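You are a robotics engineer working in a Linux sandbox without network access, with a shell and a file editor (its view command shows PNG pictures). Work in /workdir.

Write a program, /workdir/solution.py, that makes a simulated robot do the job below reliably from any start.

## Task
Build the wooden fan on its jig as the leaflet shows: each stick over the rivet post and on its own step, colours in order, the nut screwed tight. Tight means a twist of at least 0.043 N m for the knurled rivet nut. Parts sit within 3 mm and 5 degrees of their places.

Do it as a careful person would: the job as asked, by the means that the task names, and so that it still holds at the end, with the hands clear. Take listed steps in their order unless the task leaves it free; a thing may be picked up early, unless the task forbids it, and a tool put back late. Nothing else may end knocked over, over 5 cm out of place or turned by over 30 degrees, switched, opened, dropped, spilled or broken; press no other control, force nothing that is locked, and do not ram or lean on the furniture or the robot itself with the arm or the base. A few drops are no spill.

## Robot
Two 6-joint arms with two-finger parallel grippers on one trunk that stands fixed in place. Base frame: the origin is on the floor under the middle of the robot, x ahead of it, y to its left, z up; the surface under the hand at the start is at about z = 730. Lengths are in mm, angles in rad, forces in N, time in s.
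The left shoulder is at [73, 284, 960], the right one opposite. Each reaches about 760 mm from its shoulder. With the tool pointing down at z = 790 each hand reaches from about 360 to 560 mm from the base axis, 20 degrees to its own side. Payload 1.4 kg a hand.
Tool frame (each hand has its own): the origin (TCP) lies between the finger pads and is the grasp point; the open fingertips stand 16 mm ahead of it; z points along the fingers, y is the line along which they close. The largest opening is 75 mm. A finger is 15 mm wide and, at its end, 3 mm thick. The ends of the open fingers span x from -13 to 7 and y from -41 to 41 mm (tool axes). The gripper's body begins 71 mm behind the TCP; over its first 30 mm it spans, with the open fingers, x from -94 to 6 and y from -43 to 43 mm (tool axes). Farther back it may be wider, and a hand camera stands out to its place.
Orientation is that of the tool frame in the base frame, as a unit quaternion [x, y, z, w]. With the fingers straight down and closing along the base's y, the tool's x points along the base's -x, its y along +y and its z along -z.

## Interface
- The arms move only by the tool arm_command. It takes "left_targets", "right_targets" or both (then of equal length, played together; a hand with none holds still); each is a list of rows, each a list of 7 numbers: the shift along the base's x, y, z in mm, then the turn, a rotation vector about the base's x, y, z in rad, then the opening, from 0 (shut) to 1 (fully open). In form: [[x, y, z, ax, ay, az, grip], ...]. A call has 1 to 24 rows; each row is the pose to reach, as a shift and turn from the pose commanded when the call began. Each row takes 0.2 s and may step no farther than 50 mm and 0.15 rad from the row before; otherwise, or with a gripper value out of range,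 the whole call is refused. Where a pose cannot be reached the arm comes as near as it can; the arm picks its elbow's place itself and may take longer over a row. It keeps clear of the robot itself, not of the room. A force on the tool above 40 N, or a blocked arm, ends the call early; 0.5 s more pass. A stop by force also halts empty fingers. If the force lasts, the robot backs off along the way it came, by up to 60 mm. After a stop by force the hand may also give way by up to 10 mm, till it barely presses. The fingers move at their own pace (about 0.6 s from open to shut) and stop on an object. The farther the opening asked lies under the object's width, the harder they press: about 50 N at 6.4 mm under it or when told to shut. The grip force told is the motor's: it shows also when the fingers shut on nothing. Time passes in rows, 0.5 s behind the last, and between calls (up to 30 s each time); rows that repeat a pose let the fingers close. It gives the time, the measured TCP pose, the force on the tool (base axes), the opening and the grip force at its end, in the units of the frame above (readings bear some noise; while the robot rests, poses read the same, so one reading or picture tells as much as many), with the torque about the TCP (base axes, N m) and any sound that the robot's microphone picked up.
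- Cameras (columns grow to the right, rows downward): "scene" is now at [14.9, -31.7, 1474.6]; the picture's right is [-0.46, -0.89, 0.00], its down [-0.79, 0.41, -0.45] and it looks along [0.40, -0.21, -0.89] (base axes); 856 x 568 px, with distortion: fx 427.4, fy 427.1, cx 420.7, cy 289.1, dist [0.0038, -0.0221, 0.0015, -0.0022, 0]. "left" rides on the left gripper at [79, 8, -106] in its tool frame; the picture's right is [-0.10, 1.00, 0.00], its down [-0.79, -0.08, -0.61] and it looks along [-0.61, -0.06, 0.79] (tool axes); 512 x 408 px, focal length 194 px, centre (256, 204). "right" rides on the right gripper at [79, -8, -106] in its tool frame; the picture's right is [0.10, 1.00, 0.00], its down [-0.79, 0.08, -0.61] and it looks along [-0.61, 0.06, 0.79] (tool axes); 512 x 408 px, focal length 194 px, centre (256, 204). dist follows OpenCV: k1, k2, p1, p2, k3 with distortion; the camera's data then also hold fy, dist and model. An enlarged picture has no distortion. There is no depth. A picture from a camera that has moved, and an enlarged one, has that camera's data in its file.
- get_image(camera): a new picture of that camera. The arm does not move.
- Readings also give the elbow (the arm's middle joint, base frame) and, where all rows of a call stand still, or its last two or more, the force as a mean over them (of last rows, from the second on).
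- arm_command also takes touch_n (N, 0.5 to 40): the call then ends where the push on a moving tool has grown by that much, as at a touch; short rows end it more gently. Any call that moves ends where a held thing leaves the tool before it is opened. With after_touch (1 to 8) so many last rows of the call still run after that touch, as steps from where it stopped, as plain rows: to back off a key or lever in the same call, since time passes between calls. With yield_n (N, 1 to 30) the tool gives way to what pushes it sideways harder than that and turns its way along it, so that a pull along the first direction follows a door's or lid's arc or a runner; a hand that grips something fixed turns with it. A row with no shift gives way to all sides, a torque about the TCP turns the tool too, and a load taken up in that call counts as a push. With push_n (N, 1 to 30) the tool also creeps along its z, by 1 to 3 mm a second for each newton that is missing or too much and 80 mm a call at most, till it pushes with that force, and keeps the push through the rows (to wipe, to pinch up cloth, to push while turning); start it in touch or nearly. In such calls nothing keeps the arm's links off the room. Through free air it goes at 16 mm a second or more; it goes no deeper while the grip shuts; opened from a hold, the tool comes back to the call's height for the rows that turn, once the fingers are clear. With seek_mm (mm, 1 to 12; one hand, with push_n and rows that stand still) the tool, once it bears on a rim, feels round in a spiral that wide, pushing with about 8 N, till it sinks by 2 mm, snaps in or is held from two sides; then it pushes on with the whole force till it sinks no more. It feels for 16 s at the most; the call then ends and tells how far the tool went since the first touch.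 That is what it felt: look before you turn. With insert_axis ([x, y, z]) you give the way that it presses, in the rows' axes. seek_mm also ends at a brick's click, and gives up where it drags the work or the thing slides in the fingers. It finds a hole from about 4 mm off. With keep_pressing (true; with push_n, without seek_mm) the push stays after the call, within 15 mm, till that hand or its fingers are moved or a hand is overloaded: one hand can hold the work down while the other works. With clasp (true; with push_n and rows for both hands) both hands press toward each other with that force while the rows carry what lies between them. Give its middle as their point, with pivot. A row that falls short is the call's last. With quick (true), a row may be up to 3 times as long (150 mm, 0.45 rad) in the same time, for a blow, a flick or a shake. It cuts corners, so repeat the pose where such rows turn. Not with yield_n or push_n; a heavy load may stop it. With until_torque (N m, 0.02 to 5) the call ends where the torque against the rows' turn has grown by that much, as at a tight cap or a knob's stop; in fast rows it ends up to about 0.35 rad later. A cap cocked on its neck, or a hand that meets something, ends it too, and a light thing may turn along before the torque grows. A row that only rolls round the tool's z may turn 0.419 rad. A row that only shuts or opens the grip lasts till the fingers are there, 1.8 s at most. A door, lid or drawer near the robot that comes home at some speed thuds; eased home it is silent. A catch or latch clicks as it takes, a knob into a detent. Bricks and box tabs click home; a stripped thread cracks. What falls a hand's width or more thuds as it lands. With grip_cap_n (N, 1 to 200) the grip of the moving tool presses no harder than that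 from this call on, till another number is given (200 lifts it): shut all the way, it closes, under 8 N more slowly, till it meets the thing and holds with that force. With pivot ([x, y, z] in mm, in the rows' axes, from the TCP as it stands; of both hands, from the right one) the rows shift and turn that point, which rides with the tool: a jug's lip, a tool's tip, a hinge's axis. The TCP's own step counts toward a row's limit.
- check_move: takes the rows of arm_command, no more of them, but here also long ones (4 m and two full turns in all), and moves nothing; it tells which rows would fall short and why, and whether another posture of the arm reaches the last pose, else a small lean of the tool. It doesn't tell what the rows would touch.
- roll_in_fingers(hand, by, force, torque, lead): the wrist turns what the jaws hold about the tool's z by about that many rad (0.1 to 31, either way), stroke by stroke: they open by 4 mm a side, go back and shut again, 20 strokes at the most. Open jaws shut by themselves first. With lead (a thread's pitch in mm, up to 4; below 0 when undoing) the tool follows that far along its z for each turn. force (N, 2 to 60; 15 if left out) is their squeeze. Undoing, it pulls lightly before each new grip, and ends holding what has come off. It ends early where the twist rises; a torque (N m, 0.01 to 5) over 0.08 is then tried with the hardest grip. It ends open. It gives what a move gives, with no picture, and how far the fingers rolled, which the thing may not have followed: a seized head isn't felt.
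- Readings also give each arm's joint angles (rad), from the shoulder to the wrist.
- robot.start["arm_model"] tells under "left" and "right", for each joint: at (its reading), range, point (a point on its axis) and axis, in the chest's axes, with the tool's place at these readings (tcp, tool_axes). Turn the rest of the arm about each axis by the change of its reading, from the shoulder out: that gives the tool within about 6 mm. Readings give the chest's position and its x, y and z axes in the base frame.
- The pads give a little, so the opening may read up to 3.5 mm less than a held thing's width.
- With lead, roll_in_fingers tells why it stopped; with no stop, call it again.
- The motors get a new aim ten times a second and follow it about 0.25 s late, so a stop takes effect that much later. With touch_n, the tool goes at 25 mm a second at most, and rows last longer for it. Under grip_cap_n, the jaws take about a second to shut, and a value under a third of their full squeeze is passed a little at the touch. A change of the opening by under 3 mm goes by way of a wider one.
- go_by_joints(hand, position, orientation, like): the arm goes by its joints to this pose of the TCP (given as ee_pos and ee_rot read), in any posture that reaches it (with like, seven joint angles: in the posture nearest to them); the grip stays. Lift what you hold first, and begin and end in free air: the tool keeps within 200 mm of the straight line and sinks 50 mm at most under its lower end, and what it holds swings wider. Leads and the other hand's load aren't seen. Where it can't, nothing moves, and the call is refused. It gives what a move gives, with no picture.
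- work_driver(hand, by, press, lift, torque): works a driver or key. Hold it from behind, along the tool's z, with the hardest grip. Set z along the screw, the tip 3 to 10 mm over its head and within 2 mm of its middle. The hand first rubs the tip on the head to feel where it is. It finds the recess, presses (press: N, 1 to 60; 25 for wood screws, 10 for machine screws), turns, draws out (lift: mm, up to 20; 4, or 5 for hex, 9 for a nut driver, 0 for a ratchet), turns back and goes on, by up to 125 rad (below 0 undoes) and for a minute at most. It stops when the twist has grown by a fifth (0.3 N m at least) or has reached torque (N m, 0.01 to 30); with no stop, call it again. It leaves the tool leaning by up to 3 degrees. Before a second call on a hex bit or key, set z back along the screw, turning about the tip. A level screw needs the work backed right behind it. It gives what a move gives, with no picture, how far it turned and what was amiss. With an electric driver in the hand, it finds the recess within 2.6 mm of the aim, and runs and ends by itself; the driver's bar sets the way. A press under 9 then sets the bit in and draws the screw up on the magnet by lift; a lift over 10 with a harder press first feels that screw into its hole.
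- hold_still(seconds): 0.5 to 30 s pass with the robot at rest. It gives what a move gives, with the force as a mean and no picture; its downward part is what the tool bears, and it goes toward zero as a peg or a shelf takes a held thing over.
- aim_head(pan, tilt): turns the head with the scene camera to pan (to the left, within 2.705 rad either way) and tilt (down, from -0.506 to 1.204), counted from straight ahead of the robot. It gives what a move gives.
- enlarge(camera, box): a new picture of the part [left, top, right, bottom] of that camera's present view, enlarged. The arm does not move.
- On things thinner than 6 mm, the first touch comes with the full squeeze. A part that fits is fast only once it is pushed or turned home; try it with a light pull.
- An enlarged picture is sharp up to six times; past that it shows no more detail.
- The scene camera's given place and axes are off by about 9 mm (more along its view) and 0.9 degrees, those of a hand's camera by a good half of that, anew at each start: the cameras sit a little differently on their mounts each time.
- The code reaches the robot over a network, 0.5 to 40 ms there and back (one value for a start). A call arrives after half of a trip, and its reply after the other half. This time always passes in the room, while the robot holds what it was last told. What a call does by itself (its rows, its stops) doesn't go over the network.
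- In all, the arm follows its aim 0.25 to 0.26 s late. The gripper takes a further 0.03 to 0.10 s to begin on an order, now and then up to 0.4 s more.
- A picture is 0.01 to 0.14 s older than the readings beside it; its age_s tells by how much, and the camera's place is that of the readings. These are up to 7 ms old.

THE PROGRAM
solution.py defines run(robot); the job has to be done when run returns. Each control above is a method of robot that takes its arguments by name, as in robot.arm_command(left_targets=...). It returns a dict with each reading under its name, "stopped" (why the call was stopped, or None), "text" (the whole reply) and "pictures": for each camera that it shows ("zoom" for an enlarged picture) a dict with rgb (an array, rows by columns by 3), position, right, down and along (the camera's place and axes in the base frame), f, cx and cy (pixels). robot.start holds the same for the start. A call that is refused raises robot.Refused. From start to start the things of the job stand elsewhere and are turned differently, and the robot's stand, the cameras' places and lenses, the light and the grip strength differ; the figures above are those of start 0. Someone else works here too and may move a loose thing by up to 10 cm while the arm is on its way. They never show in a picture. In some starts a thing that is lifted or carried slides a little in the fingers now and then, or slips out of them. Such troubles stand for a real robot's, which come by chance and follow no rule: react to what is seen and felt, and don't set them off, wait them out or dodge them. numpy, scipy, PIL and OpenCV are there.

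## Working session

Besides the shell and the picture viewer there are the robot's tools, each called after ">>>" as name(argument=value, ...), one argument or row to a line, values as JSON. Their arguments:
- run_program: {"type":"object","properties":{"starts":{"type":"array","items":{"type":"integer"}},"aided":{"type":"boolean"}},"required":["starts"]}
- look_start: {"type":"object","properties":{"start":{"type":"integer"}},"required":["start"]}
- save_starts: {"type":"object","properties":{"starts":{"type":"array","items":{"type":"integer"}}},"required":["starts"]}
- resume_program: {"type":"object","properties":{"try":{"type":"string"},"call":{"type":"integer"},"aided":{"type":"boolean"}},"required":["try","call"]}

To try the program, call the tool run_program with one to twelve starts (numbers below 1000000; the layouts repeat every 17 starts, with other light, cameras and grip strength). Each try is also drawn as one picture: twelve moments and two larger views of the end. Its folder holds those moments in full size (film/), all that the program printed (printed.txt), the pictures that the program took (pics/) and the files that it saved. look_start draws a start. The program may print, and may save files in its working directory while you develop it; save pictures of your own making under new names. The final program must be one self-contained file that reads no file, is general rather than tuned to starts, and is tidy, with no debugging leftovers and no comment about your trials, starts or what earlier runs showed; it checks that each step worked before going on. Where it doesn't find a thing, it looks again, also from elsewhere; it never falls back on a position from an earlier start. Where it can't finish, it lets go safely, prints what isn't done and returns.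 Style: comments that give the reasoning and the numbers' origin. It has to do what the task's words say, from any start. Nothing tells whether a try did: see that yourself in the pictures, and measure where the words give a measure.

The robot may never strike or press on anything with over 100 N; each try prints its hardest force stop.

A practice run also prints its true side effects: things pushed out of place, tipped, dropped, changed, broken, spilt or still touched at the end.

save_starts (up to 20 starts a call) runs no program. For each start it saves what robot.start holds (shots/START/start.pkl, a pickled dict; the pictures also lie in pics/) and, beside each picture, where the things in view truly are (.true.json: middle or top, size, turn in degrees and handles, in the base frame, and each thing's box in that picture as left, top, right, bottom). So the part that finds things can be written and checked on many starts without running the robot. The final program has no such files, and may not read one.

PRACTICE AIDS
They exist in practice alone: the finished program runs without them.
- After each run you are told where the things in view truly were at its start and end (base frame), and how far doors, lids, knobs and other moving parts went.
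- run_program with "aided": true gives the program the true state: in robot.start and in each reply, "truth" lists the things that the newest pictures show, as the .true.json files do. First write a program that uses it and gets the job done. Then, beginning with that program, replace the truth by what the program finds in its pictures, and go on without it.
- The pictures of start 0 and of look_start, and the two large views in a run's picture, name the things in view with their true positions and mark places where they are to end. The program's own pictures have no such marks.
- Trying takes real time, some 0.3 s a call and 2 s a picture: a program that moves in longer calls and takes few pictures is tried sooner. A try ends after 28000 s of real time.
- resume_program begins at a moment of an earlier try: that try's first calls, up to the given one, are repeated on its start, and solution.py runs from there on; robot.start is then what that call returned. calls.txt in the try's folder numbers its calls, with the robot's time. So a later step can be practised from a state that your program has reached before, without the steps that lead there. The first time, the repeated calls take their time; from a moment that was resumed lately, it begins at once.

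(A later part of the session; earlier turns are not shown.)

```bash
cd /workdir; ls; wc -l src/*; ls tries 2>/dev/null | tail -5; cat dev/lg.sh
```

```text
__pycache__
dev
my
pics
runs
shots
solution.py
src
start0
   69 src/00_head.py
  131 src/10_shapes.py
  162 src/20_vision.py
  220 src/30_arm.py
   72 src/35_kinds.py
  100 src/40_world.py
  101 src/45_search.py
  134 src/50_plan.py
  210 src/55_eyes.py
  236 src/60_hands.py
  254 src/70_job.py
 1689 total
#!/bin/bash
# lg.sh RUN from_call to_call [extra grep -v pattern]
awk -v a=$2 -v b=$3 '{ if (match($0,/ c[0-9]+\]/)) { c=substr($0,RSTART+2,RLENGTH-3)+0 } if (c>=a && c<=b) print }' /workdir/runs/$1/log.txt | grep -v -e learn -e CHECKPOINT -e "${4:-zzzz}" | sed -e 's/ dq \[.*//' -e 's/ [0-9.]*s$//' -e 's/  */ /g' -e 's/^\[ *[0-9.]* /[/' | cut -c1-170
```

```bash
cd /workdir; cat src/00_head.py src/10_shapes.py src/20_vision.py
```

```text
"""Builds the wooden fan on its jig: post, washer, twelve sticks, washer, nut."""
import cv2
import numpy as np
from scipy.linalg import block_diag
from scipy.spatial.transform import Rotation

# ------------------------------------------------------------------------------------------
# Poses: 4 x 4 matrices, in mm and rad. A "step" is a shift followed by a rotation vector.
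# ------------------------------------------------------------------------------------------

X, Y, Z = np.eye(3)
DEGREE = np.pi / 180


def turn(vector):
    return cv2.Rodrigues(np.asarray(vector, float))[0]


def pose(place=(0, 0, 0), rotation=np.eye(3)):
    matrix = np.eye(4)
    matrix[:3, :3], matrix[:3, 3] = rotation, place
    return matrix


def level(place=(0, 0, 0), yaw=0.0):
    return pose(place, turn(yaw * Z))


def raised(start, height):
    return pose(height * Z) @ start


def inverse(matrix):
    return pose(-matrix[:3, 3] @ matrix[:3, :3], matrix[:3, :3].T)


def apply(matrix, points):
    return np.asarray(points, float) @ matrix[:3, :3].T + matrix[:3, 3]


def yaw_of(matrix):
    return np.arctan2(matrix[1, 0], matrix[0, 0])


def stepped(start, step):
    return pose(start[:3, 3] + step[:3], turn(step[3:]) @ start[:3, :3])


def step_between(start, end):
    rotation = Rotation.from_matrix(end[:3, :3] @ start[:3, :3].T)
    return np.r_[end[:3, 3] - start[:3, 3], rotation.as_rotvec()]


def length(vectors):
    return np.linalg.norm(vectors, axis=-1)


def unit(vectors):
    return vectors / np.maximum(length(vectors), 1e-9)[..., None]


def doubt(across, upward, tilt, yaw):
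    """Covariance of a step, from standard deviations in mm and degrees."""
    return np.diag(np.r_[across, across, upward, np.array([tilt, tilt, yaw]) * DEGREE] ** 2)


class Trouble(Exception):
    """A step did not work out; the text says what was seen or felt."""


# ------------------------------------------------------------------------------------------
# Shapes. The sizes were measured in enlarged pictures of the hand cameras.
# ------------------------------------------------------------------------------------------

def ring(radius, z, x=0.0, y=0.0, corners=24):
    angles = np.arange(corners) * 2 * np.pi / corners
    return np.c_[x + radius * np.cos(angles), y + radius * np.sin(angles), np.full(corners, z)]


def rectangle(x0, x1, half_width, z):
    return np.array([[x0, -half_width, z], [x1, -half_width, z],
                     [x1, half_width, z], [x0, half_width, z]], float)


def slab(top, thickness):
    return np.vstack([top, top - thickness * Z])


def spun(profile, x=0.0, y=0.0, corners=24):
    """The corners of a round body, from (radius, z) pairs."""
    return np.vstack([ring(radius, z, x, y, corners) for radius, z in profile])


def along(outline, spacing):
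    """Evenly spaced rows of (point, direction) along a closed outline."""
    sides = np.roll(outline, -1, axis=0) - outline
    lengths = length(sides)
    ends = np.cumsum(lengths)
    count = max(4, int(ends[-1] / spacing))
    at = (np.arange(count) + 0.5) * ends[-1] / count
    side = np.searchsorted(ends, at)
    share = 1 - (ends[side] - at) / lengths[side]
    return np.c_[outline[side] + share[:, None] * sides[side], unit(sides[side])]


def contour(corners, eye):
    """The corners of a convex body that form its outline as seen from the eye."""
    rays = corners - eye
    ahead = unit(rays.mean(axis=0))
    across = np.linalg.svd(ahead[None])[2][1:]
    flat = rays @ across.T / (rays @ ahead)[:, None]
    return corners[cv2.convexHull(flat.astype(np.float32), returnPoints=False)[:, 0]]


class Shape:
    """What a thing looks like: sharp edges, and convex bodies whose outline depends on the view.

    bulk lists the convex bodies that hide what lies behind the thing.
    """

    def __init__(self, lines=(), bodies=(), bulk=(), spacing=1.0):
        self.lines, self.bodies, self.spacing = list(lines), list(bodies), spacing
        self.bulk = list(bulk) or self.bodies

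    def edges(self, eye):
        outlines = [along(contour(body, eye), self.spacing) for body in self.bodies]
        return np.vstack(self.lines + outlines)


# The jig: origin in the middle of the socket, on the plate's top; x along the fan's middle.
TABLE = 730.0
PLATE = TABLE + 12
STEP_ANGLES = (5.5 - np.arange(12)) * 12.5 * DEGREE
STEP_HEIGHTS = np.r_[3.9, 7.5 + 2.2 * np.arange(11)]
PLATE_TOP = rectangle(-27.15, 182.7, 165, 0)
PLATE_MIDDLE = PLATE_TOP.mean(axis=0)
SOCKET_DEPTH = 8.0
RAILS, STICK_LEVEL = 747.8, 750.0  # the underside and the top of a stick on its rack
STEPS = [slab(rectangle(127, 147, 15, height + 9), height + 9) for height in STEP_HEIGHTS]  # with their pins
RACK = slab(rectangle(-20, 181, 70, -10), 10)  # the piece of a rack's board under and beside a stick


def jig_shape():
    lines = [along(PLATE_TOP, 5), along(rectangle(-8.23, 8.23, 8.23, 0), 1.5)]
    for angle, height in zip(STEP_ANGLES, STEP_HEIGHTS):
        lines.append(along(apply(level(yaw=angle), rectangle(129, 146.8, 9.57, height)), 4.6))
    return Shape(lines, bulk=[slab(PLATE_TOP, PLATE - TABLE)])


# A stick: origin in the middle of its hole, on its top face; x toward the tip.
STICK_SIDE = np.array([(-9, 2.9), (-5.9, 7), (0, 8), (8.5, 6.95), (35, 5.55), (155, 11.1),
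                       (164.7, 8.4), (169.6, 2.9)])
DIAMOND_PITCH = 12.6
DIAMONDS = 76.1 + DIAMOND_PITCH * np.arange(7)
HOLE = 3.25


def stick_shape(thickness):
    side = np.c_[STICK_SIDE, np.zeros(len(STICK_SIDE))]
    outline = np.vstack([side * [1, -1, 1], side[::-1]])
    lines = [along(outline, 2), along(ring(HOLE, 0), 0.8)]
    for x, half_width in zip(DIAMONDS, np.linspace(2.9, 5.9, 7)):
        lines.append(along(np.array([[x - 4.7, 0, 0], [x, -half_width, 0],
                                     [x + 4.7, 0, 0], [x, half_width, 0]]), 2.5))
    return Shape(lines, bulk=[slab(outline, thickness)])


# The post: origin under its square foot. The washer: in the middle of its top face.
# The nut: in the middle of the rim between its fluted side and its dome.
POST_HEIGHT, FOOT_HEIGHT, WASHER_HEIGHT, NUT_HEIGHT = 51.6, 7.6, 3.8, 10.0
FOOT_TOP = rectangle(-7.62, 7.62, 7.62, FOOT_HEIGHT)
SHAFT = spun([(2.77, FOOT_HEIGHT), (2.77, POST_HEIGHT - 2.8), (1.5, POST_HEIGHT)])
POST = Shape(bodies=[slab(FOOT_TOP, FOOT_HEIGHT), SHAFT], spacing=0.8)
SUNK_POST = Shape([along(FOOT_TOP, 0.8)], [SHAFT], spacing=0.8)
WASHER = Shape([along(ring(3.4, 0), 0.8)], [spun([(8.12, -0.4), (8.12, -3.0)])], spacing=0.8)
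NUT = Shape([along(ring(9.23, 0), 0.5)], [spun([(0, 4), (9.23, 0), (9.23, -NUT_HEIGHT)])], spacing=0.8)

# The gripper, in tool axes. A finger's flat end lies 16 mm ahead of the TCP; from there its
# back slopes away and it grows thicker.
TIP, TIP_BACK, TIP_FRONT = 16.0, -5.8, 6.3
PALM = np.array([[x, y, z] for x in (-94, 7) for y in (-62, 62) for z in (-62, -100)], float)


def fingers(width, z, inner, outer):
    """Both fingers from their ends back to z, where they span inner to outer beyond the opening."""
    return [np.array([[x, side * (width / 2 + y), at]
                      for at, faces in ((TIP, (0, 2.8)), (z, (inner, outer)))
                      for x in (TIP_FRONT, TIP_BACK - 0.9 * (TIP - at)) for y in faces])
            for side in (-1, 1)]


def gripper_bulk(width):
    return fingers(width, -14, 0.6, 8.3) + fingers(width, -62, 3, 27) + [PALM]


def end_of(bodies, z, eye):
    """The outline of bodies beyond this z, as seen from the eye."""
    edges = Shape(bodies=bodies, spacing=0.6).edges(eye)
    return Shape([edges[edges[:, 2] > z]])


# ------------------------------------------------------------------------------------------
# Seeing: a shape's edges are drawn into a picture and moved until they lie on real edges.
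# ------------------------------------------------------------------------------------------

class Picture:
    def __init__(self, data):
        self.rgb = data["rgb"].astype(np.float32)
        self.focal = data["f"]
        self.centre = np.array([data["cx"], data["cy"]]) - 0.5  # given from the pixel's corner
        # The root evens out the grain between dark and bright parts.
        self.tone = cv2.GaussianBlur(np.sqrt(self.rgb), (0, 0), 0.8)


def sample(image, pixels):
    flat = pixels.reshape(len(pixels), -1, 2).astype(np.float32)
    values = cv2.remap(image, flat, None, cv2.INTER_LINEAR, borderMode=cv2.BORDER_REPLICATE)
    return values.reshape(pixels.shape[:-1] + image.shape[2:])


class View:
    """A picture, the camera's pose, and the parts of it that no known body hides."""

    def __init__(self, picture, camera, bodies=(), margin=1.5):
        self.picture, self.camera, self.eye = picture, camera, camera[:3, 3]
        self.free = np.zeros(picture.rgb.shape[:2], np.uint8)
        self.free[3:-3, 3:-3] = 1
        for body in bodies:
            outline = cv2.convexHull(np.clip(self.project(body), -9000, 9000).astype(np.int32))
            rim = 2 * margin * self.scale(body).min() + 2
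            cv2.fillConvexPoly(self.free, outline, 0)
            cv2.polylines(self.free, [outline], True, 0, int(min(rim, 100)))

    def scale(self, points):
        """Pixels for a millimetre at these points."""
        return self.picture.focal / np.maximum((points - self.eye) @ self.camera[:3, 2], 10)

    def project(self, points):
        across = (points - self.eye) @ self.camera[:3, :2]
        return across * self.scale(points)[..., None] + self.picture.centre

    def cell(self, pixels):
        """The row and column of each pixel; what lies outside falls on the hidden border."""
        rows, columns = self.free.shape
        return (np.clip(pixels[..., 1] + 0.5, 0, rows - 1).astype(int),
                np.clip(pixels[..., 0] + 0.5, 0, columns - 1).astype(int))

    def sees(self, points):
        return self.free[self.cell(self.project(points))] > 0

    def colour(self, points):
        return sample(self.picture.rgb, self.project(points))

    def on_plane(self, pixels, z):
        """Where the rays through these pixels meet a level plane."""
        across = (np.asarray(pixels) - self.picture.centre) / self.picture.focal
        rays = across @ self.camera[:3, :2].T + self.camera[:3, 2]
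        return self.eye + rays * ((z - self.eye[2]) / np.minimum(rays[..., 2:], -1e-3))

    def draw(self, shape, place):
        """A shape's edge points, their pixels, and the edges' normals in the picture."""
        edges = shape.edges(apply(inverse(place), self.eye))
        points = apply(place, edges[:, :3])
        pixels = self.project(points)
        ahead = unit(self.project(points + 0.1 * edges[:, 3:] @ place[:3, :3].T) - pixels)
        return points, pixels, ahead[:, ::-1] * [1, -1]


def match_edges(view, shape, place, reach):
    """Looks across each drawn edge, up to reach mm, for the strongest near change of colour.

    Gives for each visible edge point: how far off the change lies (mm), whether it is a clear
    one, the size of a pixel there (mm), and how a step of the shape moves the edge toward it.
    """
    points, pixels, normals = view.draw(shape, place)
    seen = view.free[view.cell(pixels)] > 0
    if not seen.any():
        return np.zeros((0, 9))
    points, pixels, normals = points[seen], pixels[seen], normals[seen]
    scale = view.scale(points)
    stride = np.maximum(reach * scale, 3.0) / 10
    offsets = stride[:, None] * np.arange(-11, 12)
    across = pixels[:, None] + offsets[..., None] * normals[:, None]
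    half = np.maximum(stride, 1.0)[:, None, None] * normals[:, None]
    sideways = half[..., ::-1] * [1, -1]
    change = length(sum(sample(view.picture.tone, across + k * sideways + half)
                        - sample(view.picture.tone, across + k * sideways - half)
                        for k in (-1, 0, 1))) / 3
    before, middle, after = change[:, :-2], change[:, 1:-1], change[:, 2:]
    peaks = np.minimum(middle, 2.5) * (middle >= before) * (middle >= after)
    peaks *= view.free[view.cell(across[:, 1:-1])]
    best = np.argmax(peaks * np.exp(-0.5 * (np.arange(-10, 11) / 8) ** 2), axis=1)
    row = np.arange(len(best))
    before, middle, after = before[row, best], middle[row, best], after[row, best]
    fine = np.clip(0.5 * (before - after) / np.minimum(before - 2 * middle + after, -1e-6), -1, 1)
    off = (best - 10 + fine) * stride / scale
    slant = ((pixels - view.picture.centre) * normals).sum(axis=1) / view.picture.focal
    push = np.c_[normals, -slant] @ view.camera[:3, :3].T
    return np.c_[off, peaks[row, best] > 0.3, 1 / scale, push, np.cross(points - place[:3, 3], push)]


class Fit:
    """The step that lays a shape on its edges, weighed against the doubt in its pose.

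    quality is the share of its visible edge points that then lie on a real edge, and
    doubt is what doubt remains.
    """

    def __init__(self, views, shape, place, prior, reach, step=np.zeros(6)):
        stiffness = np.linalg.inv(prior)
        for span in [*np.geomspace(reach, 0.5, 5), 0.5]:
            rows = np.vstack([match_edges(view, shape, stepped(place, step), span) for view in views])
            off, clear, pixel, moves = rows[:, 0], rows[:, 1], rows[:, 2], rows[:, 3:]
            noise = np.maximum(0.15 + 0.4 * pixel, span / 4)
            # Neighbouring points share their errors, so all together count as 60 at most.
            trust = clear * min(1.0, 60 / max(len(rows), 1)) / noise ** 2
            for _ in range(4):
                weighed = moves.T * (trust / (1 + (off / noise) ** 2))
                certainty = weighed @ moves + stiffness
                change = np.linalg.solve(certainty, weighed @ off - stiffness @ step)
                step, off = step + change, off - moves @ change
        self.step, self.pose, self.doubt = step, stepped(place, step), np.linalg.inv(certainty)
        self.shape, self.count = shape, len(rows)
        self.quality = np.sum(clear * (np.abs(off) < 0.2 + 0.7 * pixel)) / max(len(rows), 20)


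def scan(view, shape, place, radius, yaws, keep):
    """Slides and turns a shape over its plane; gives the steps to where it lies best on edges."""
    grid = max(0.7, radius / 18)
    line = np.arange(-radius, radius + grid / 2, grid)
    shifts = np.array([[x, y, 0] for x in line for y in line], np.float32)
    drawn = [view.draw(shape, stepped(place, np.r_[0, 0, 0, 0, 0, yaw])) for yaw in yaws]
    reached = np.vstack([points for points, _, _ in drawn]) + radius * rectangle(-1, 1, 1, 0)[:, None]
    window = tuple(slice(max(at.min() - 20, 0), at.max() + 20) for at in view.cell(view.project(reached)))
    blur = max(1.0, 0.5 * grid * view.scale(place[:3, 3]))
    soft = cv2.GaussianBlur(view.picture.tone[window], (0, 0), blur)
    down, right = (np.float32(blur) * slope for slope in np.gradient(soft, axis=(0, 1)))
    tensor = np.zeros(view.picture.tone.shape, np.float32)
    tensor[window] = np.dstack([(a * b).sum(axis=2) * view.free[window]
                                for a, b in ((right, right), (right, down), (down, down))])
    steps, scores = [], []
    for yaw, (points, _, normals) in zip(yaws, drawn):
        some = slice(None, None, len(points) // 150 + 1)
        (u, v), points = normals[some].T, points[some]
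        found = tensor[view.cell(view.project(points + shifts[:, None]))]
        crosswise = np.abs((found * np.c_[u * u, 2 * u * v, v * v]).sum(axis=2))
        lengthwise = np.abs(found[..., 0] + found[..., 2] - crosswise)
        # Change along an edge speaks against it; the cap keeps one glaring edge from winning.
        scores.append(np.clip(np.sqrt(crosswise) - np.sqrt(lengthwise), -0.2, 0.6).mean(axis=1))
        steps.append(np.c_[shifts, np.zeros((len(shifts), 2)), np.full(len(shifts), yaw)])
    steps, scores, best = np.vstack(steps), np.concatenate(scores), []
    for _ in range(keep):
        best.append(steps[np.argmax(scores)])
        scores[length(steps[:, :2] - best[-1][:2]) < 3 * grid] = -1
    return best, grid


def best_fit(views, shape, place, prior, radius, yaws=(0.0,), keep=3, lift=0.0):
    """The best of the fits that start from the likeliest places within radius, at this lift."""
    steps, grid = scan(views[0], shape, raised(place, lift), radius, yaws, keep)
    fits = [Fit(views, shape, place, prior, max(1.5, 2 * grid), step + lift * np.eye(6)[2]) for step in steps]
    return max(fits, key=lambda fit: fit.quality)
```

```bash
cd /workdir; cat src/30_arm.py src/35_kinds.py src/40_world.py
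```

```text
# ------------------------------------------------------------------------------------------
# An arm. Its links are those of robot.start["arm_model"].
# ------------------------------------------------------------------------------------------

SHOULDER_OUT, UPPER_ARM, FOREARM, WRIST_LINK = 20.0, 264.0, 252.2, 74.0
DOWN = pose(rotation=np.diag([-1.0, 1.0, -1.0]))
WRIST = np.array([-44.0, 0.0, -166.35])  # where the last two axes cross, in tool axes
# Swing, shoulder, elbow (0 is straight), wrist pitch, wrist roll, spin: offset and axis of each.
CHAIN = [(0 * Z, Z), (SHOULDER_OUT * X, Y), (UPPER_ARM * Z, Y), (FOREARM * Z, Y),
         (-WRIST_LINK * Z, X), (0 * Z, Z)]
LOWEST = np.array([-2.5, -1.5, 0.12, -4.4, -1.5, -2.04])
HIGHEST = np.array([2.5, 2.0, 2.8, -1.38, 1.5, 2.04])
FRICTION = np.array([5.0, 22.0, 10.0, 9.5, 11.0, 9.0]) * 1e-3  # how far a moving joint trails
OPENING = 75.0


def hand(place, yaw=0.0, pitch=0.0, roll=0.0):
    """A tool pose, fingers down. Yaw is where the camera faces; pitch leans the fingers that way."""
    return pose(place, turn(yaw * Z) @ turn(-pitch * Y) @ turn(roll * X)) @ DOWN


class Arm:
    """Moves by true poses: the joints' offsets and what they leave over are learnt from pictures."""

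    def __init__(self, robot, side):
        self.robot, self.side = robot, side
        self.sign = 1 if side == "left" else -1
        self.base = np.array([60.0, 300.0 * self.sign, 960.0])
        # Errors: those of the joints, a lasting step of the wrist, and one that holds for this posture.
        self.offsets, self.shift, self.leftover = np.zeros((3, 6))
        self.landings = np.zeros((0, 2, 6))  # of each: the joints, and how far they trailed
        self.led = np.zeros(6)  # by how much the command led the joints in the last of them
        self.opening, self.held, self.other, self.calibrated = OPENING, None, None, False
        self.rest = hand(self.base + [200, 0, 30])
        self.room = 0.0  # how far outward of the shoulder the room is known to be free
        self.read(robot.start)
        self.sent, self.seen_at = self.forward(self.joints), self.joints
        data = robot.start["pictures"][side]
        axes = Rotation.from_matrix(np.array([data["right"], data["down"], data["along"]]).T)
        self.mount = inverse(self.sent) @ pose(data["position"], axes.as_matrix())
        self.lens = Picture(data)

    def links(self, joints):
        frames = [pose(self.base)]
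        for (offset, axis), angle in zip(CHAIN, joints):
            frames.append(frames[-1] @ pose(offset, turn(angle * axis)))
        return frames[1:]

    def forward(self, joints):
        return self.links(joints)[-1] @ DOWN @ pose(-WRIST)

    def solve(self, tools):
        """The joint angles for a tool pose, or for many; the elbow comes out straight if too far."""
        x, y, z = np.moveaxis(tools[..., :3, :3] @ WRIST + tools[..., :3, 3] - self.base, -1, 0)
        swing = np.arctan2(y, x)
        east, north, upward = np.moveaxis((tools @ DOWN)[..., :3, :3], (-2, -1), (0, 1))
        outward = np.cos(swing) * east + np.sin(swing) * north
        sideways = np.cos(swing) * north - np.sin(swing) * east
        tilt = np.arctan2(outward[2], upward[2])
        out = np.hypot(x, y) - SHOULDER_OUT + WRIST_LINK * np.sin(tilt)
        up = z + WRIST_LINK * np.cos(tilt)
        cosine = (out ** 2 + up ** 2 - UPPER_ARM ** 2 - FOREARM ** 2) / (2 * UPPER_ARM * FOREARM)
        elbow = np.arccos(np.clip(cosine, -1, 1))
        shoulder = np.arctan2(out, up) - np.arctan2(FOREARM * np.sin(elbow),
                                                    UPPER_ARM + FOREARM * np.cos(elbow))
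        return np.stack([swing, shoulder, elbow, tilt - shoulder - elbow,
                         -np.arcsin(np.clip(sideways[2], -1, 1)),
                         np.arctan2(sideways[0], sideways[1])], axis=-1)

    def joints_for(self, tool):
        """What the joints read when the tool truly has this pose."""
        wrist = stepped(tool @ pose(WRIST), -self.shift - self.leftover)
        return self.solve(wrist @ pose(-WRIST)) - self.offsets

    @property
    def place(self):
        """The true pose of the tool."""
        wrist = self.forward(self.joints + self.offsets) @ pose(WRIST)
        return stepped(wrist, self.shift + self.leftover) @ pose(-WRIST)

    def leverage(self, point, joints=None):
        """The step that a point riding on the tool takes for a change of the three errors."""
        frames = self.links(self.joints + self.offsets if joints is None else joints)
        hinges = [(frame[:3, :3] @ axis, frame[:3, 3]) for frame, (_, axis) in zip(frames, CHAIN)]
        hinges += [(axis, frames[-1][:3, 3]) for axis in (X, Y, Z)]
        turns = np.array([np.r_[np.cross(axis, point - at), axis] for axis, at in hinges]).T
        return np.c_[turns[:, :6], np.tile(np.c_[np.eye(6, 3), turns[:, 6:]], 2)]

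    def read(self, reply):
        position, orientation, angles, self.width, torque = (
            reply[f"{self.side}_{name}"] for name in ("ee_pos", "ee_rot", "joint angles", "grip_width", "torque"))
        self.reading = {"position": position, "orientation": orientation, "like": angles}
        self.joints = self.solve(pose(position, Rotation.from_quat(orientation).as_matrix()))
        self.twist = torque[2]

    def regain(self):
        """Rows count from the commanded pose, which no reading shows; this sets it anew."""
        here = self.forward(self.joints)
        self.read(self.robot.go_by_joints(hand=self.side, **self.reading))
        self.sent = here

    def play(self, path, **options):
        """Runs through a list of joint angles, with more rows between those that lie far apart."""
        poses, last = [], self.solve(self.sent)
        for joints in np.clip(path, LOWEST, HIGHEST):
            gap = step_between(self.forward(last), self.forward(joints))
            rows = int(max(length(gap[:3]) / 40, length(gap[3:]) / 0.125)) + 1
            poses += [self.forward(last + (joints - last) * k / rows) for k in range(1, rows + 1)]
            last = joints
        for first in range(0, len(poses), 24):
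            part = poses[first:first + 24]
            rows = [[*step_between(self.sent, row).tolist(), self.opening / OPENING] for row in part]
            reply = self.robot.arm_command(**{self.side + "_targets": rows}, **options)
            self.read(reply)
            self.sent = part[-1]
            if reply["stopped"] or "out of reach" in reply["text"]:
                self.sent = self.forward(self.joints)
                raise Trouble(f"the {self.side} arm fell short: {reply['stopped'] or 'out of reach'}")

    def lead(self, joints):
        """How far the command has to lead moving joints. It varies with the arm and with its reach."""
        postures, trails = self.landings.transpose(1, 0, 2)
        weights = np.exp(-(length((postures - joints)[:, 1:4]) / 0.5) ** 2)
        return (2 * FRICTION + weights @ trails) / (2 + weights.sum())

    def line(self, start, end, stride):
        step = step_between(start, end)
        rows = int(length(step[:3]) / stride) + 1
        return np.array([self.joints_for(stepped(start, step * k / rows)) for k in range(rows + 1)])

    def move(self, tool, stride=15.0):
        """Goes straight to a pose near by, to within a few millimetres."""
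        path = self.line(self.place, tool, stride)
        self.play(path[1:] + np.clip((path[-1] - path[0]) / FRICTION, -1, 1) * self.lead(path[-1]))

    def travel(self, tool, height):
        """Goes up to a height, across, and down to a pose."""
        start = self.place
        over = [raised(end, max(0.0, height - end[2, 3])) for end in (start, tool)]
        first, last = map(self.joints_for, over)
        gap = step_between(*over)
        rows = int(max(length(gap[:3]) / 35, np.abs(last - first).max() / 0.11,
                       length(gap[3:]) / 0.11)) + 1
        path = list(self.line(start, over[0], 20)[1:])
        for share in np.arange(1, rows + 1) / rows:
            between = self.forward(first + share * (last - first))
            between[2, 3] = (1 - share) * self.forward(first)[2, 3] + share * self.forward(last)[2, 3]
            path.append(self.solve(between))
        path += list(self.line(over[1], tool, 20)[1:])
        self.play(path + [path[-1] + np.sign(last - first) * self.lead(path[-1])])

    def settle(self, tool, rise=20.0):
        """Comes down on a pose to within a millimetre.

        Friction and play leave a joint anywhere within a band. So each joint is first drawn
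        back, and then all move steadily one way, led by just what they trail.
        """
        path = self.line(raised(tool, rise), tool, 2.5)
        if np.any(path < LOWEST) or np.any(path > HIGHEST):
            raise Trouble(f"the {self.side} arm does not reach there")
        ways = np.where(path[-1] < path[0], -1, 1)
        ways[[0, 4, 5]] = 1  # these hardly turn on the way down
        lead, back = ways * self.lead(path[-1]), path[0] - ways * (2 * FRICTION + 0.007)
        lift = self.line(self.place, raised(self.place, max(0.0, rise + tool[2, 3] - self.place[2, 3])), 15)
        self.play([*lift[1:], back, back, *(path + lead), path[-1] + lead])
        trails = ways * (path[-1] + lead - self.joints)
        if np.abs(trails - FRICTION).max() < 0.016:  # more than that is not friction: the hand touches
            self.landings = np.vstack([self.landings, [[self.joints, trails]]])
        if 2 < self.place[2, 3] - tool[2, 3] < 9:
            self.make_up(tool)
        self.led = self.solve(self.sent) - path[-1]

    def make_up(self, tool):
        """Adds to the command what the joints still lack, up to some 9 mm or 10 N."""
        lacking = np.clip(self.joints_for(tool) - self.joints, -0.02, 0.02)
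        self.play(self.solve(self.sent) + np.outer([0.5, 1, 1], lacking))

    def sink(self, tool, stride=2.5):
        """Goes on down from where settle has left the joints."""
        path = self.line(self.place, tool, stride)
        self.play(np.vstack([path[1:], path[-1]]) + self.led)

    def swing(self, axis, grip, start, end):
        """Turns the hand about an upright axis, each joint led by its friction; gives the pose aimed at."""
        tools = [axis @ level(yaw=yaw) @ grip for yaw in np.linspace(start, end, int(abs(end - start) / 0.11) + 2)]
        path = np.array([self.joints_for(tool) for tool in tools])
        path += np.clip(np.gradient(path, axis=0) / 0.002, -1, 1) * self.lead(path[len(path) // 2])
        self.play([*path[1:], path[-1], path[-1]])
        return tools[-1]

    def set_fingers(self, opening, squeeze=200):
        self.opening = float(opening)
        self.play([self.solve(self.sent)] * 2, grip_cap_n=squeeze)

    def photograph(self, points, margin=6.0):
        """An enlarged picture that holds these points with a margin in mm, as far as it can."""
        whole = View(self.lens, self.place @ self.mount)
        pixels, rim = whole.project(points), margin * whole.scale(points)[:, None]
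        size = np.array(whole.free.shape[::-1])
        low = np.clip((pixels - rim).min(axis=0), 0, size)
        high = np.clip((pixels + rim).max(axis=0), 0, size)
        half = size / 2 * max(((high - low) / size).max(), 1 / 6)  # sharp up to six times
        middle = np.clip((low + high) / 2, half, size - half)
        box = [int(round(edge)) for edge in (*(middle - half), *(middle + half))]
        return Picture(self.robot.enlarge(camera=self.side, box=box)["pictures"]["zoom"])

    def panorama(self):
        """The camera's view down to the palm, pieced together from four times enlarged tiles."""
        whole = self.robot.get_image(camera=self.side)["pictures"][self.side]["rgb"]
        high, wide = whole.shape[0] // 4, whole.shape[1] // 4
        tiles, rows = [], [[], [], []]
        for row, column in np.ndindex(3, 4):
            left, top = column * wide, row * high
            box = [left, top, left + wide, top + high]
            tiles.append(self.robot.enlarge(camera=self.side, box=box)["pictures"]["zoom"])
            # Each picture sets its own exposure.
            gain = whole[top:top + high, left:left + wide].mean() / tiles[-1]["rgb"].mean()
            rows[row].append(gain * tiles[-1]["rgb"])
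        return Picture({**tiles[0], "rgb": np.vstack([np.hstack(row) for row in rows])})


# ------------------------------------------------------------------------------------------
# The kinds of parts, and how each is held.
# ------------------------------------------------------------------------------------------

# Ways to take a part: an extra cost, then the hand's yaw, pitch and roll in degrees. Leaning the
# hand buys reach. Turned round on a stick, it sees the hole only between its fingers.
ROUND_WAYS = [(0, yaw, pitch, 0) for yaw in range(0, 360, 15) for pitch in range(-32, 33, 8)]
LYING_WAYS = [(0, yaw, pitch, 0) for yaw in (0, 180) for pitch in range(-32, 25, 8)]
STICK_WAYS = [(yaw / 25, yaw, pitch, roll) for yaw in (0, 180) for pitch in range(-8, 25, 8)
              for roll in range(-15, 16, 5)]


class Kind:
    """A kind of part; lengths are in its own axes.

    bottom: the z of its underside. at, middle: the x and z where the pads bear. width: how wide
    it is there. ends: how low the fingertips go. folds: in how many turns about z it fits its place.
    """

    def __init__(self, shape, bottom, width=0.0, at=0.0, middle=0.0, ends=0.0, folds=1, ways=ROUND_WAYS):
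        self.shape, self.bottom, self.width, self.folds = shape, bottom, width, folds
        self.at, self.middle, self.ends = at, middle, ends
        self.corners, self.patch = np.vstack(shape.bulk), ring(5.7, 0)  # patch: points that show its colour
        extra, _, pitches, self.rolls = np.array(ways).T
        self.costs = extra + (pitches / 11) ** 2 + (self.rolls / 7) ** 2
        self.grips = np.array([self.grip(*angles) for angles in np.array(ways)[:, 1:] * DEGREE])

    def grip(self, yaw, pitch, roll):
        """The tool's pose in the part's axes."""
        end_width, slope = TIP_FRONT - TIP_BACK, np.tan(max(pitch, 1e-3))
        # A leaning finger meets the part only near the front corner of its end.
        depth = self.middle - self.ends
        behind = (min(depth / slope, end_width) - depth * slope) / 2
        corner = [-behind, 0, self.ends + end_width * np.sin(max(-pitch, 0))]
        return (level(self.at * X, yaw) @ pose(self.middle * Z, turn(roll * X)) @ pose(-self.middle * Z)
                @ hand(corner, 0, pitch) @ pose([-TIP_FRONT, 0, -TIP]))


class Toppled(Kind):
    """A part that has fallen over by an angle and lies along x, its origin on the floor under its middle.

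    The hand can't lean far enough to stand it up fully, so it is set down with some lean left
    (degrees), from which it rights itself. at is the z of the upright part where the pads bear.
    """

    def __init__(self, upright, angle, lean, at, ends):
        fall = pose(rotation=turn(angle * DEGREE * Y))
        middle = np.mean([body.mean(axis=0) for body in upright.shape.bodies], axis=0)
        fall[:3, 3] = -apply(fall, middle)[0], 0, -apply(fall, upright.corners)[:, 2].min()
        shape = Shape(bodies=[apply(fall, body) for body in upright.shape.bodies], spacing=0.8)
        x, _, z = apply(fall, at * Z)
        super().__init__(shape, 0.0, upright.width, x, z, ends, ways=LYING_WAYS)
        self.patch = np.vstack([(body + body.mean(axis=0)) / 2 for body in shape.bodies])
        back = pose(rotation=turn((lean - angle) * DEGREE * Y))
        corners = apply(back, self.corners)
        self.upright, self.stood = upright, pose(-corners[np.argmin(corners[:, 2])] * (X + Z)) @ back


def stick_kind(thickness):
    # Held at its narrow waist, the fingers stay clear of the rack's rail and near the hole.
    return Kind(stick_shape(thickness), -thickness, 11.0, 35.0, -thickness / 2, -thickness - 2.5, ways=STICK_WAYS)


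JIG_KIND = Kind(jig_shape(), TABLE - PLATE)
STICK_KIND, GUARD_KIND = stick_kind(2.2), stick_kind(3.6)
POST_KIND = Kind(POST, 0.0, 5.8, 0.0, POST_HEIGHT - 12, POST_HEIGHT - 20, folds=4)
WASHER_KIND = Kind(WASHER, -WASHER_HEIGHT, 16.0, 0.0, -1.9, -WASHER_HEIGHT - 1, folds=24)
NUT_KIND = Kind(NUT, -NUT_HEIGHT, 18.5, 0.0, -3.0, 2.5 - NUT_HEIGHT, folds=24)
# By its centre of mass the post rights itself from 29 degrees, the nut from 58.
TOPPLED = {"post": Toppled(POST_KIND, 96.7, 12, 38.0, -2.5), "nut": Toppled(NUT_KIND, 90, 35, -4.0, 3.0)}

# ------------------------------------------------------------------------------------------
# What is known of the arms' errors and of the things' poses: one Kalman filter over them all.
# ------------------------------------------------------------------------------------------

OFFSET_DOUBT = np.diag((np.array([0.8, 0.8, 1.2, 3.5, 2.5, 3.5]) * DEGREE) ** 2)
SHIFT_DOUBT = doubt(2.5, 2.5, 0.5, 0.5)
LEFTOVER_DOUBT = doubt(2.0, 2.0, 0.6, 0.6)  # sag, which changes with the posture
PLAY_DOUBT = doubt(0.4, 0.4, 0.15, 0.15)  # play, which changes with any move


class Thing:
    """pose is in the axes of what carries the thing (an arm or the jig), else in the base frame."""

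    def __init__(self, name, kind):
        self.name, self.kind, self.shape = name, kind, kind.shape
        self.pose, self.carrier, self.came_from, self.times_laid = None, None, None, 0

    @property
    def place(self):
        return self.carrier.place @ self.pose if self.carrier else self.pose

    @property
    def bulk(self):
        return [apply(self.place, body) for body in self.shape.bulk]


def first_doubt(arm):
    """Whatever its joints' offsets, an arm reads nearly the true place straight ahead of its shoulder."""
    ahead, mix = hand([350, arm.base[1], 800]), np.eye(18)
    mix[6:9, :6] = -arm.leverage(ahead[:3, 3], arm.solve(ahead))[:3, :6]
    return mix @ block_diag(OFFSET_DOUBT, SHIFT_DOUBT, LEFTOVER_DOUBT) @ mix.T


class World:
    def __init__(self, arms):
        self.arms, self.things = arms, []
        self.doubt = block_diag(*map(first_doubt, arms))

    def slot(self, owner):
        """Where an arm's errors, or a thing's pose, stand in the state."""
        if owner in self.arms:
            return 18 * self.arms.index(owner) + np.arange(18)
        return 18 * len(self.arms) + 6 * self.things.index(owner) + np.arange(6)

    def put(self, thing, place, spread):
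        """Sets a thing's pose anew, forgetting what was known of it."""
        if thing not in self.things:
            self.things.append(thing)
            self.doubt = np.pad(self.doubt, (0, 6))
        thing.pose, thing.carrier, slot = place, None, self.slot(thing)
        self.doubt[slot], self.doubt[:, slot] = 0, 0
        self.doubt[np.ix_(slot, slot)] = spread

    def forget(self, thing):
        slot = self.slot(thing)
        self.doubt = np.delete(np.delete(self.doubt, slot, axis=0), slot, axis=1)
        self.things.remove(thing)

    def loosen(self, thing, spread):
        self.doubt[np.ix_(self.slot(thing), self.slot(thing))] += spread

    def fade(self, arm):
        """The leftover holds for one posture: the farther the arm has gone, the less of it stays."""
        moved = length(arm.joints - arm.seen_at)
        keep, slot = np.exp(-moved), self.slot(arm)[12:]
        self.doubt[slot] *= keep
        self.doubt[:, slot] *= keep
        self.doubt[np.ix_(slot, slot)] += (1 - keep ** 2) * LEFTOVER_DOUBT + (moved > 0.002) * PLAY_DOUBT
        arm.leftover, arm.seen_at = keep * arm.leftover, arm.joints

    def effect(self, arm, thing):
        """How errors of the state displace a thing as this arm's camera sees it."""
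        effect = np.zeros((6, len(self.doubt)))
        effect[:, self.slot(thing)] = np.eye(6)
        effect[:, self.slot(arm)] = -arm.leverage(thing.pose[:3, 3])
        return effect

    def expect(self, arm, thing):
        self.fade(arm)
        effect = self.effect(arm, thing)
        return effect @ self.doubt @ effect.T

    def learn(self, arm, thing, fit):
        prior = self.expect(arm, thing)
        gain = self.doubt @ self.effect(arm, thing).T @ np.linalg.inv(prior)
        seen = inverse(arm.place) @ fit.pose
        change = gain @ fit.step
        self.doubt -= gain @ (prior - fit.doubt) @ gain.T
        self.doubt = (self.doubt + self.doubt.T) / 2
        for each in self.arms:
            errors = np.r_[each.offsets, each.shift, each.leftover] + change[self.slot(each)]
            each.offsets, each.shift, each.leftover = errors.reshape(3, 6)
        for each in self.things:
            if not each.carrier:
                each.pose = stepped(each.pose, change[self.slot(each)])
        # The update is linear; the leftover takes up the rest, so that the hand lies
        # toward the thing exactly as it was seen.
        arm.leftover += step_between(arm.place @ pose(WRIST), thing.pose @ inverse(seen) @ pose(WRIST))
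```

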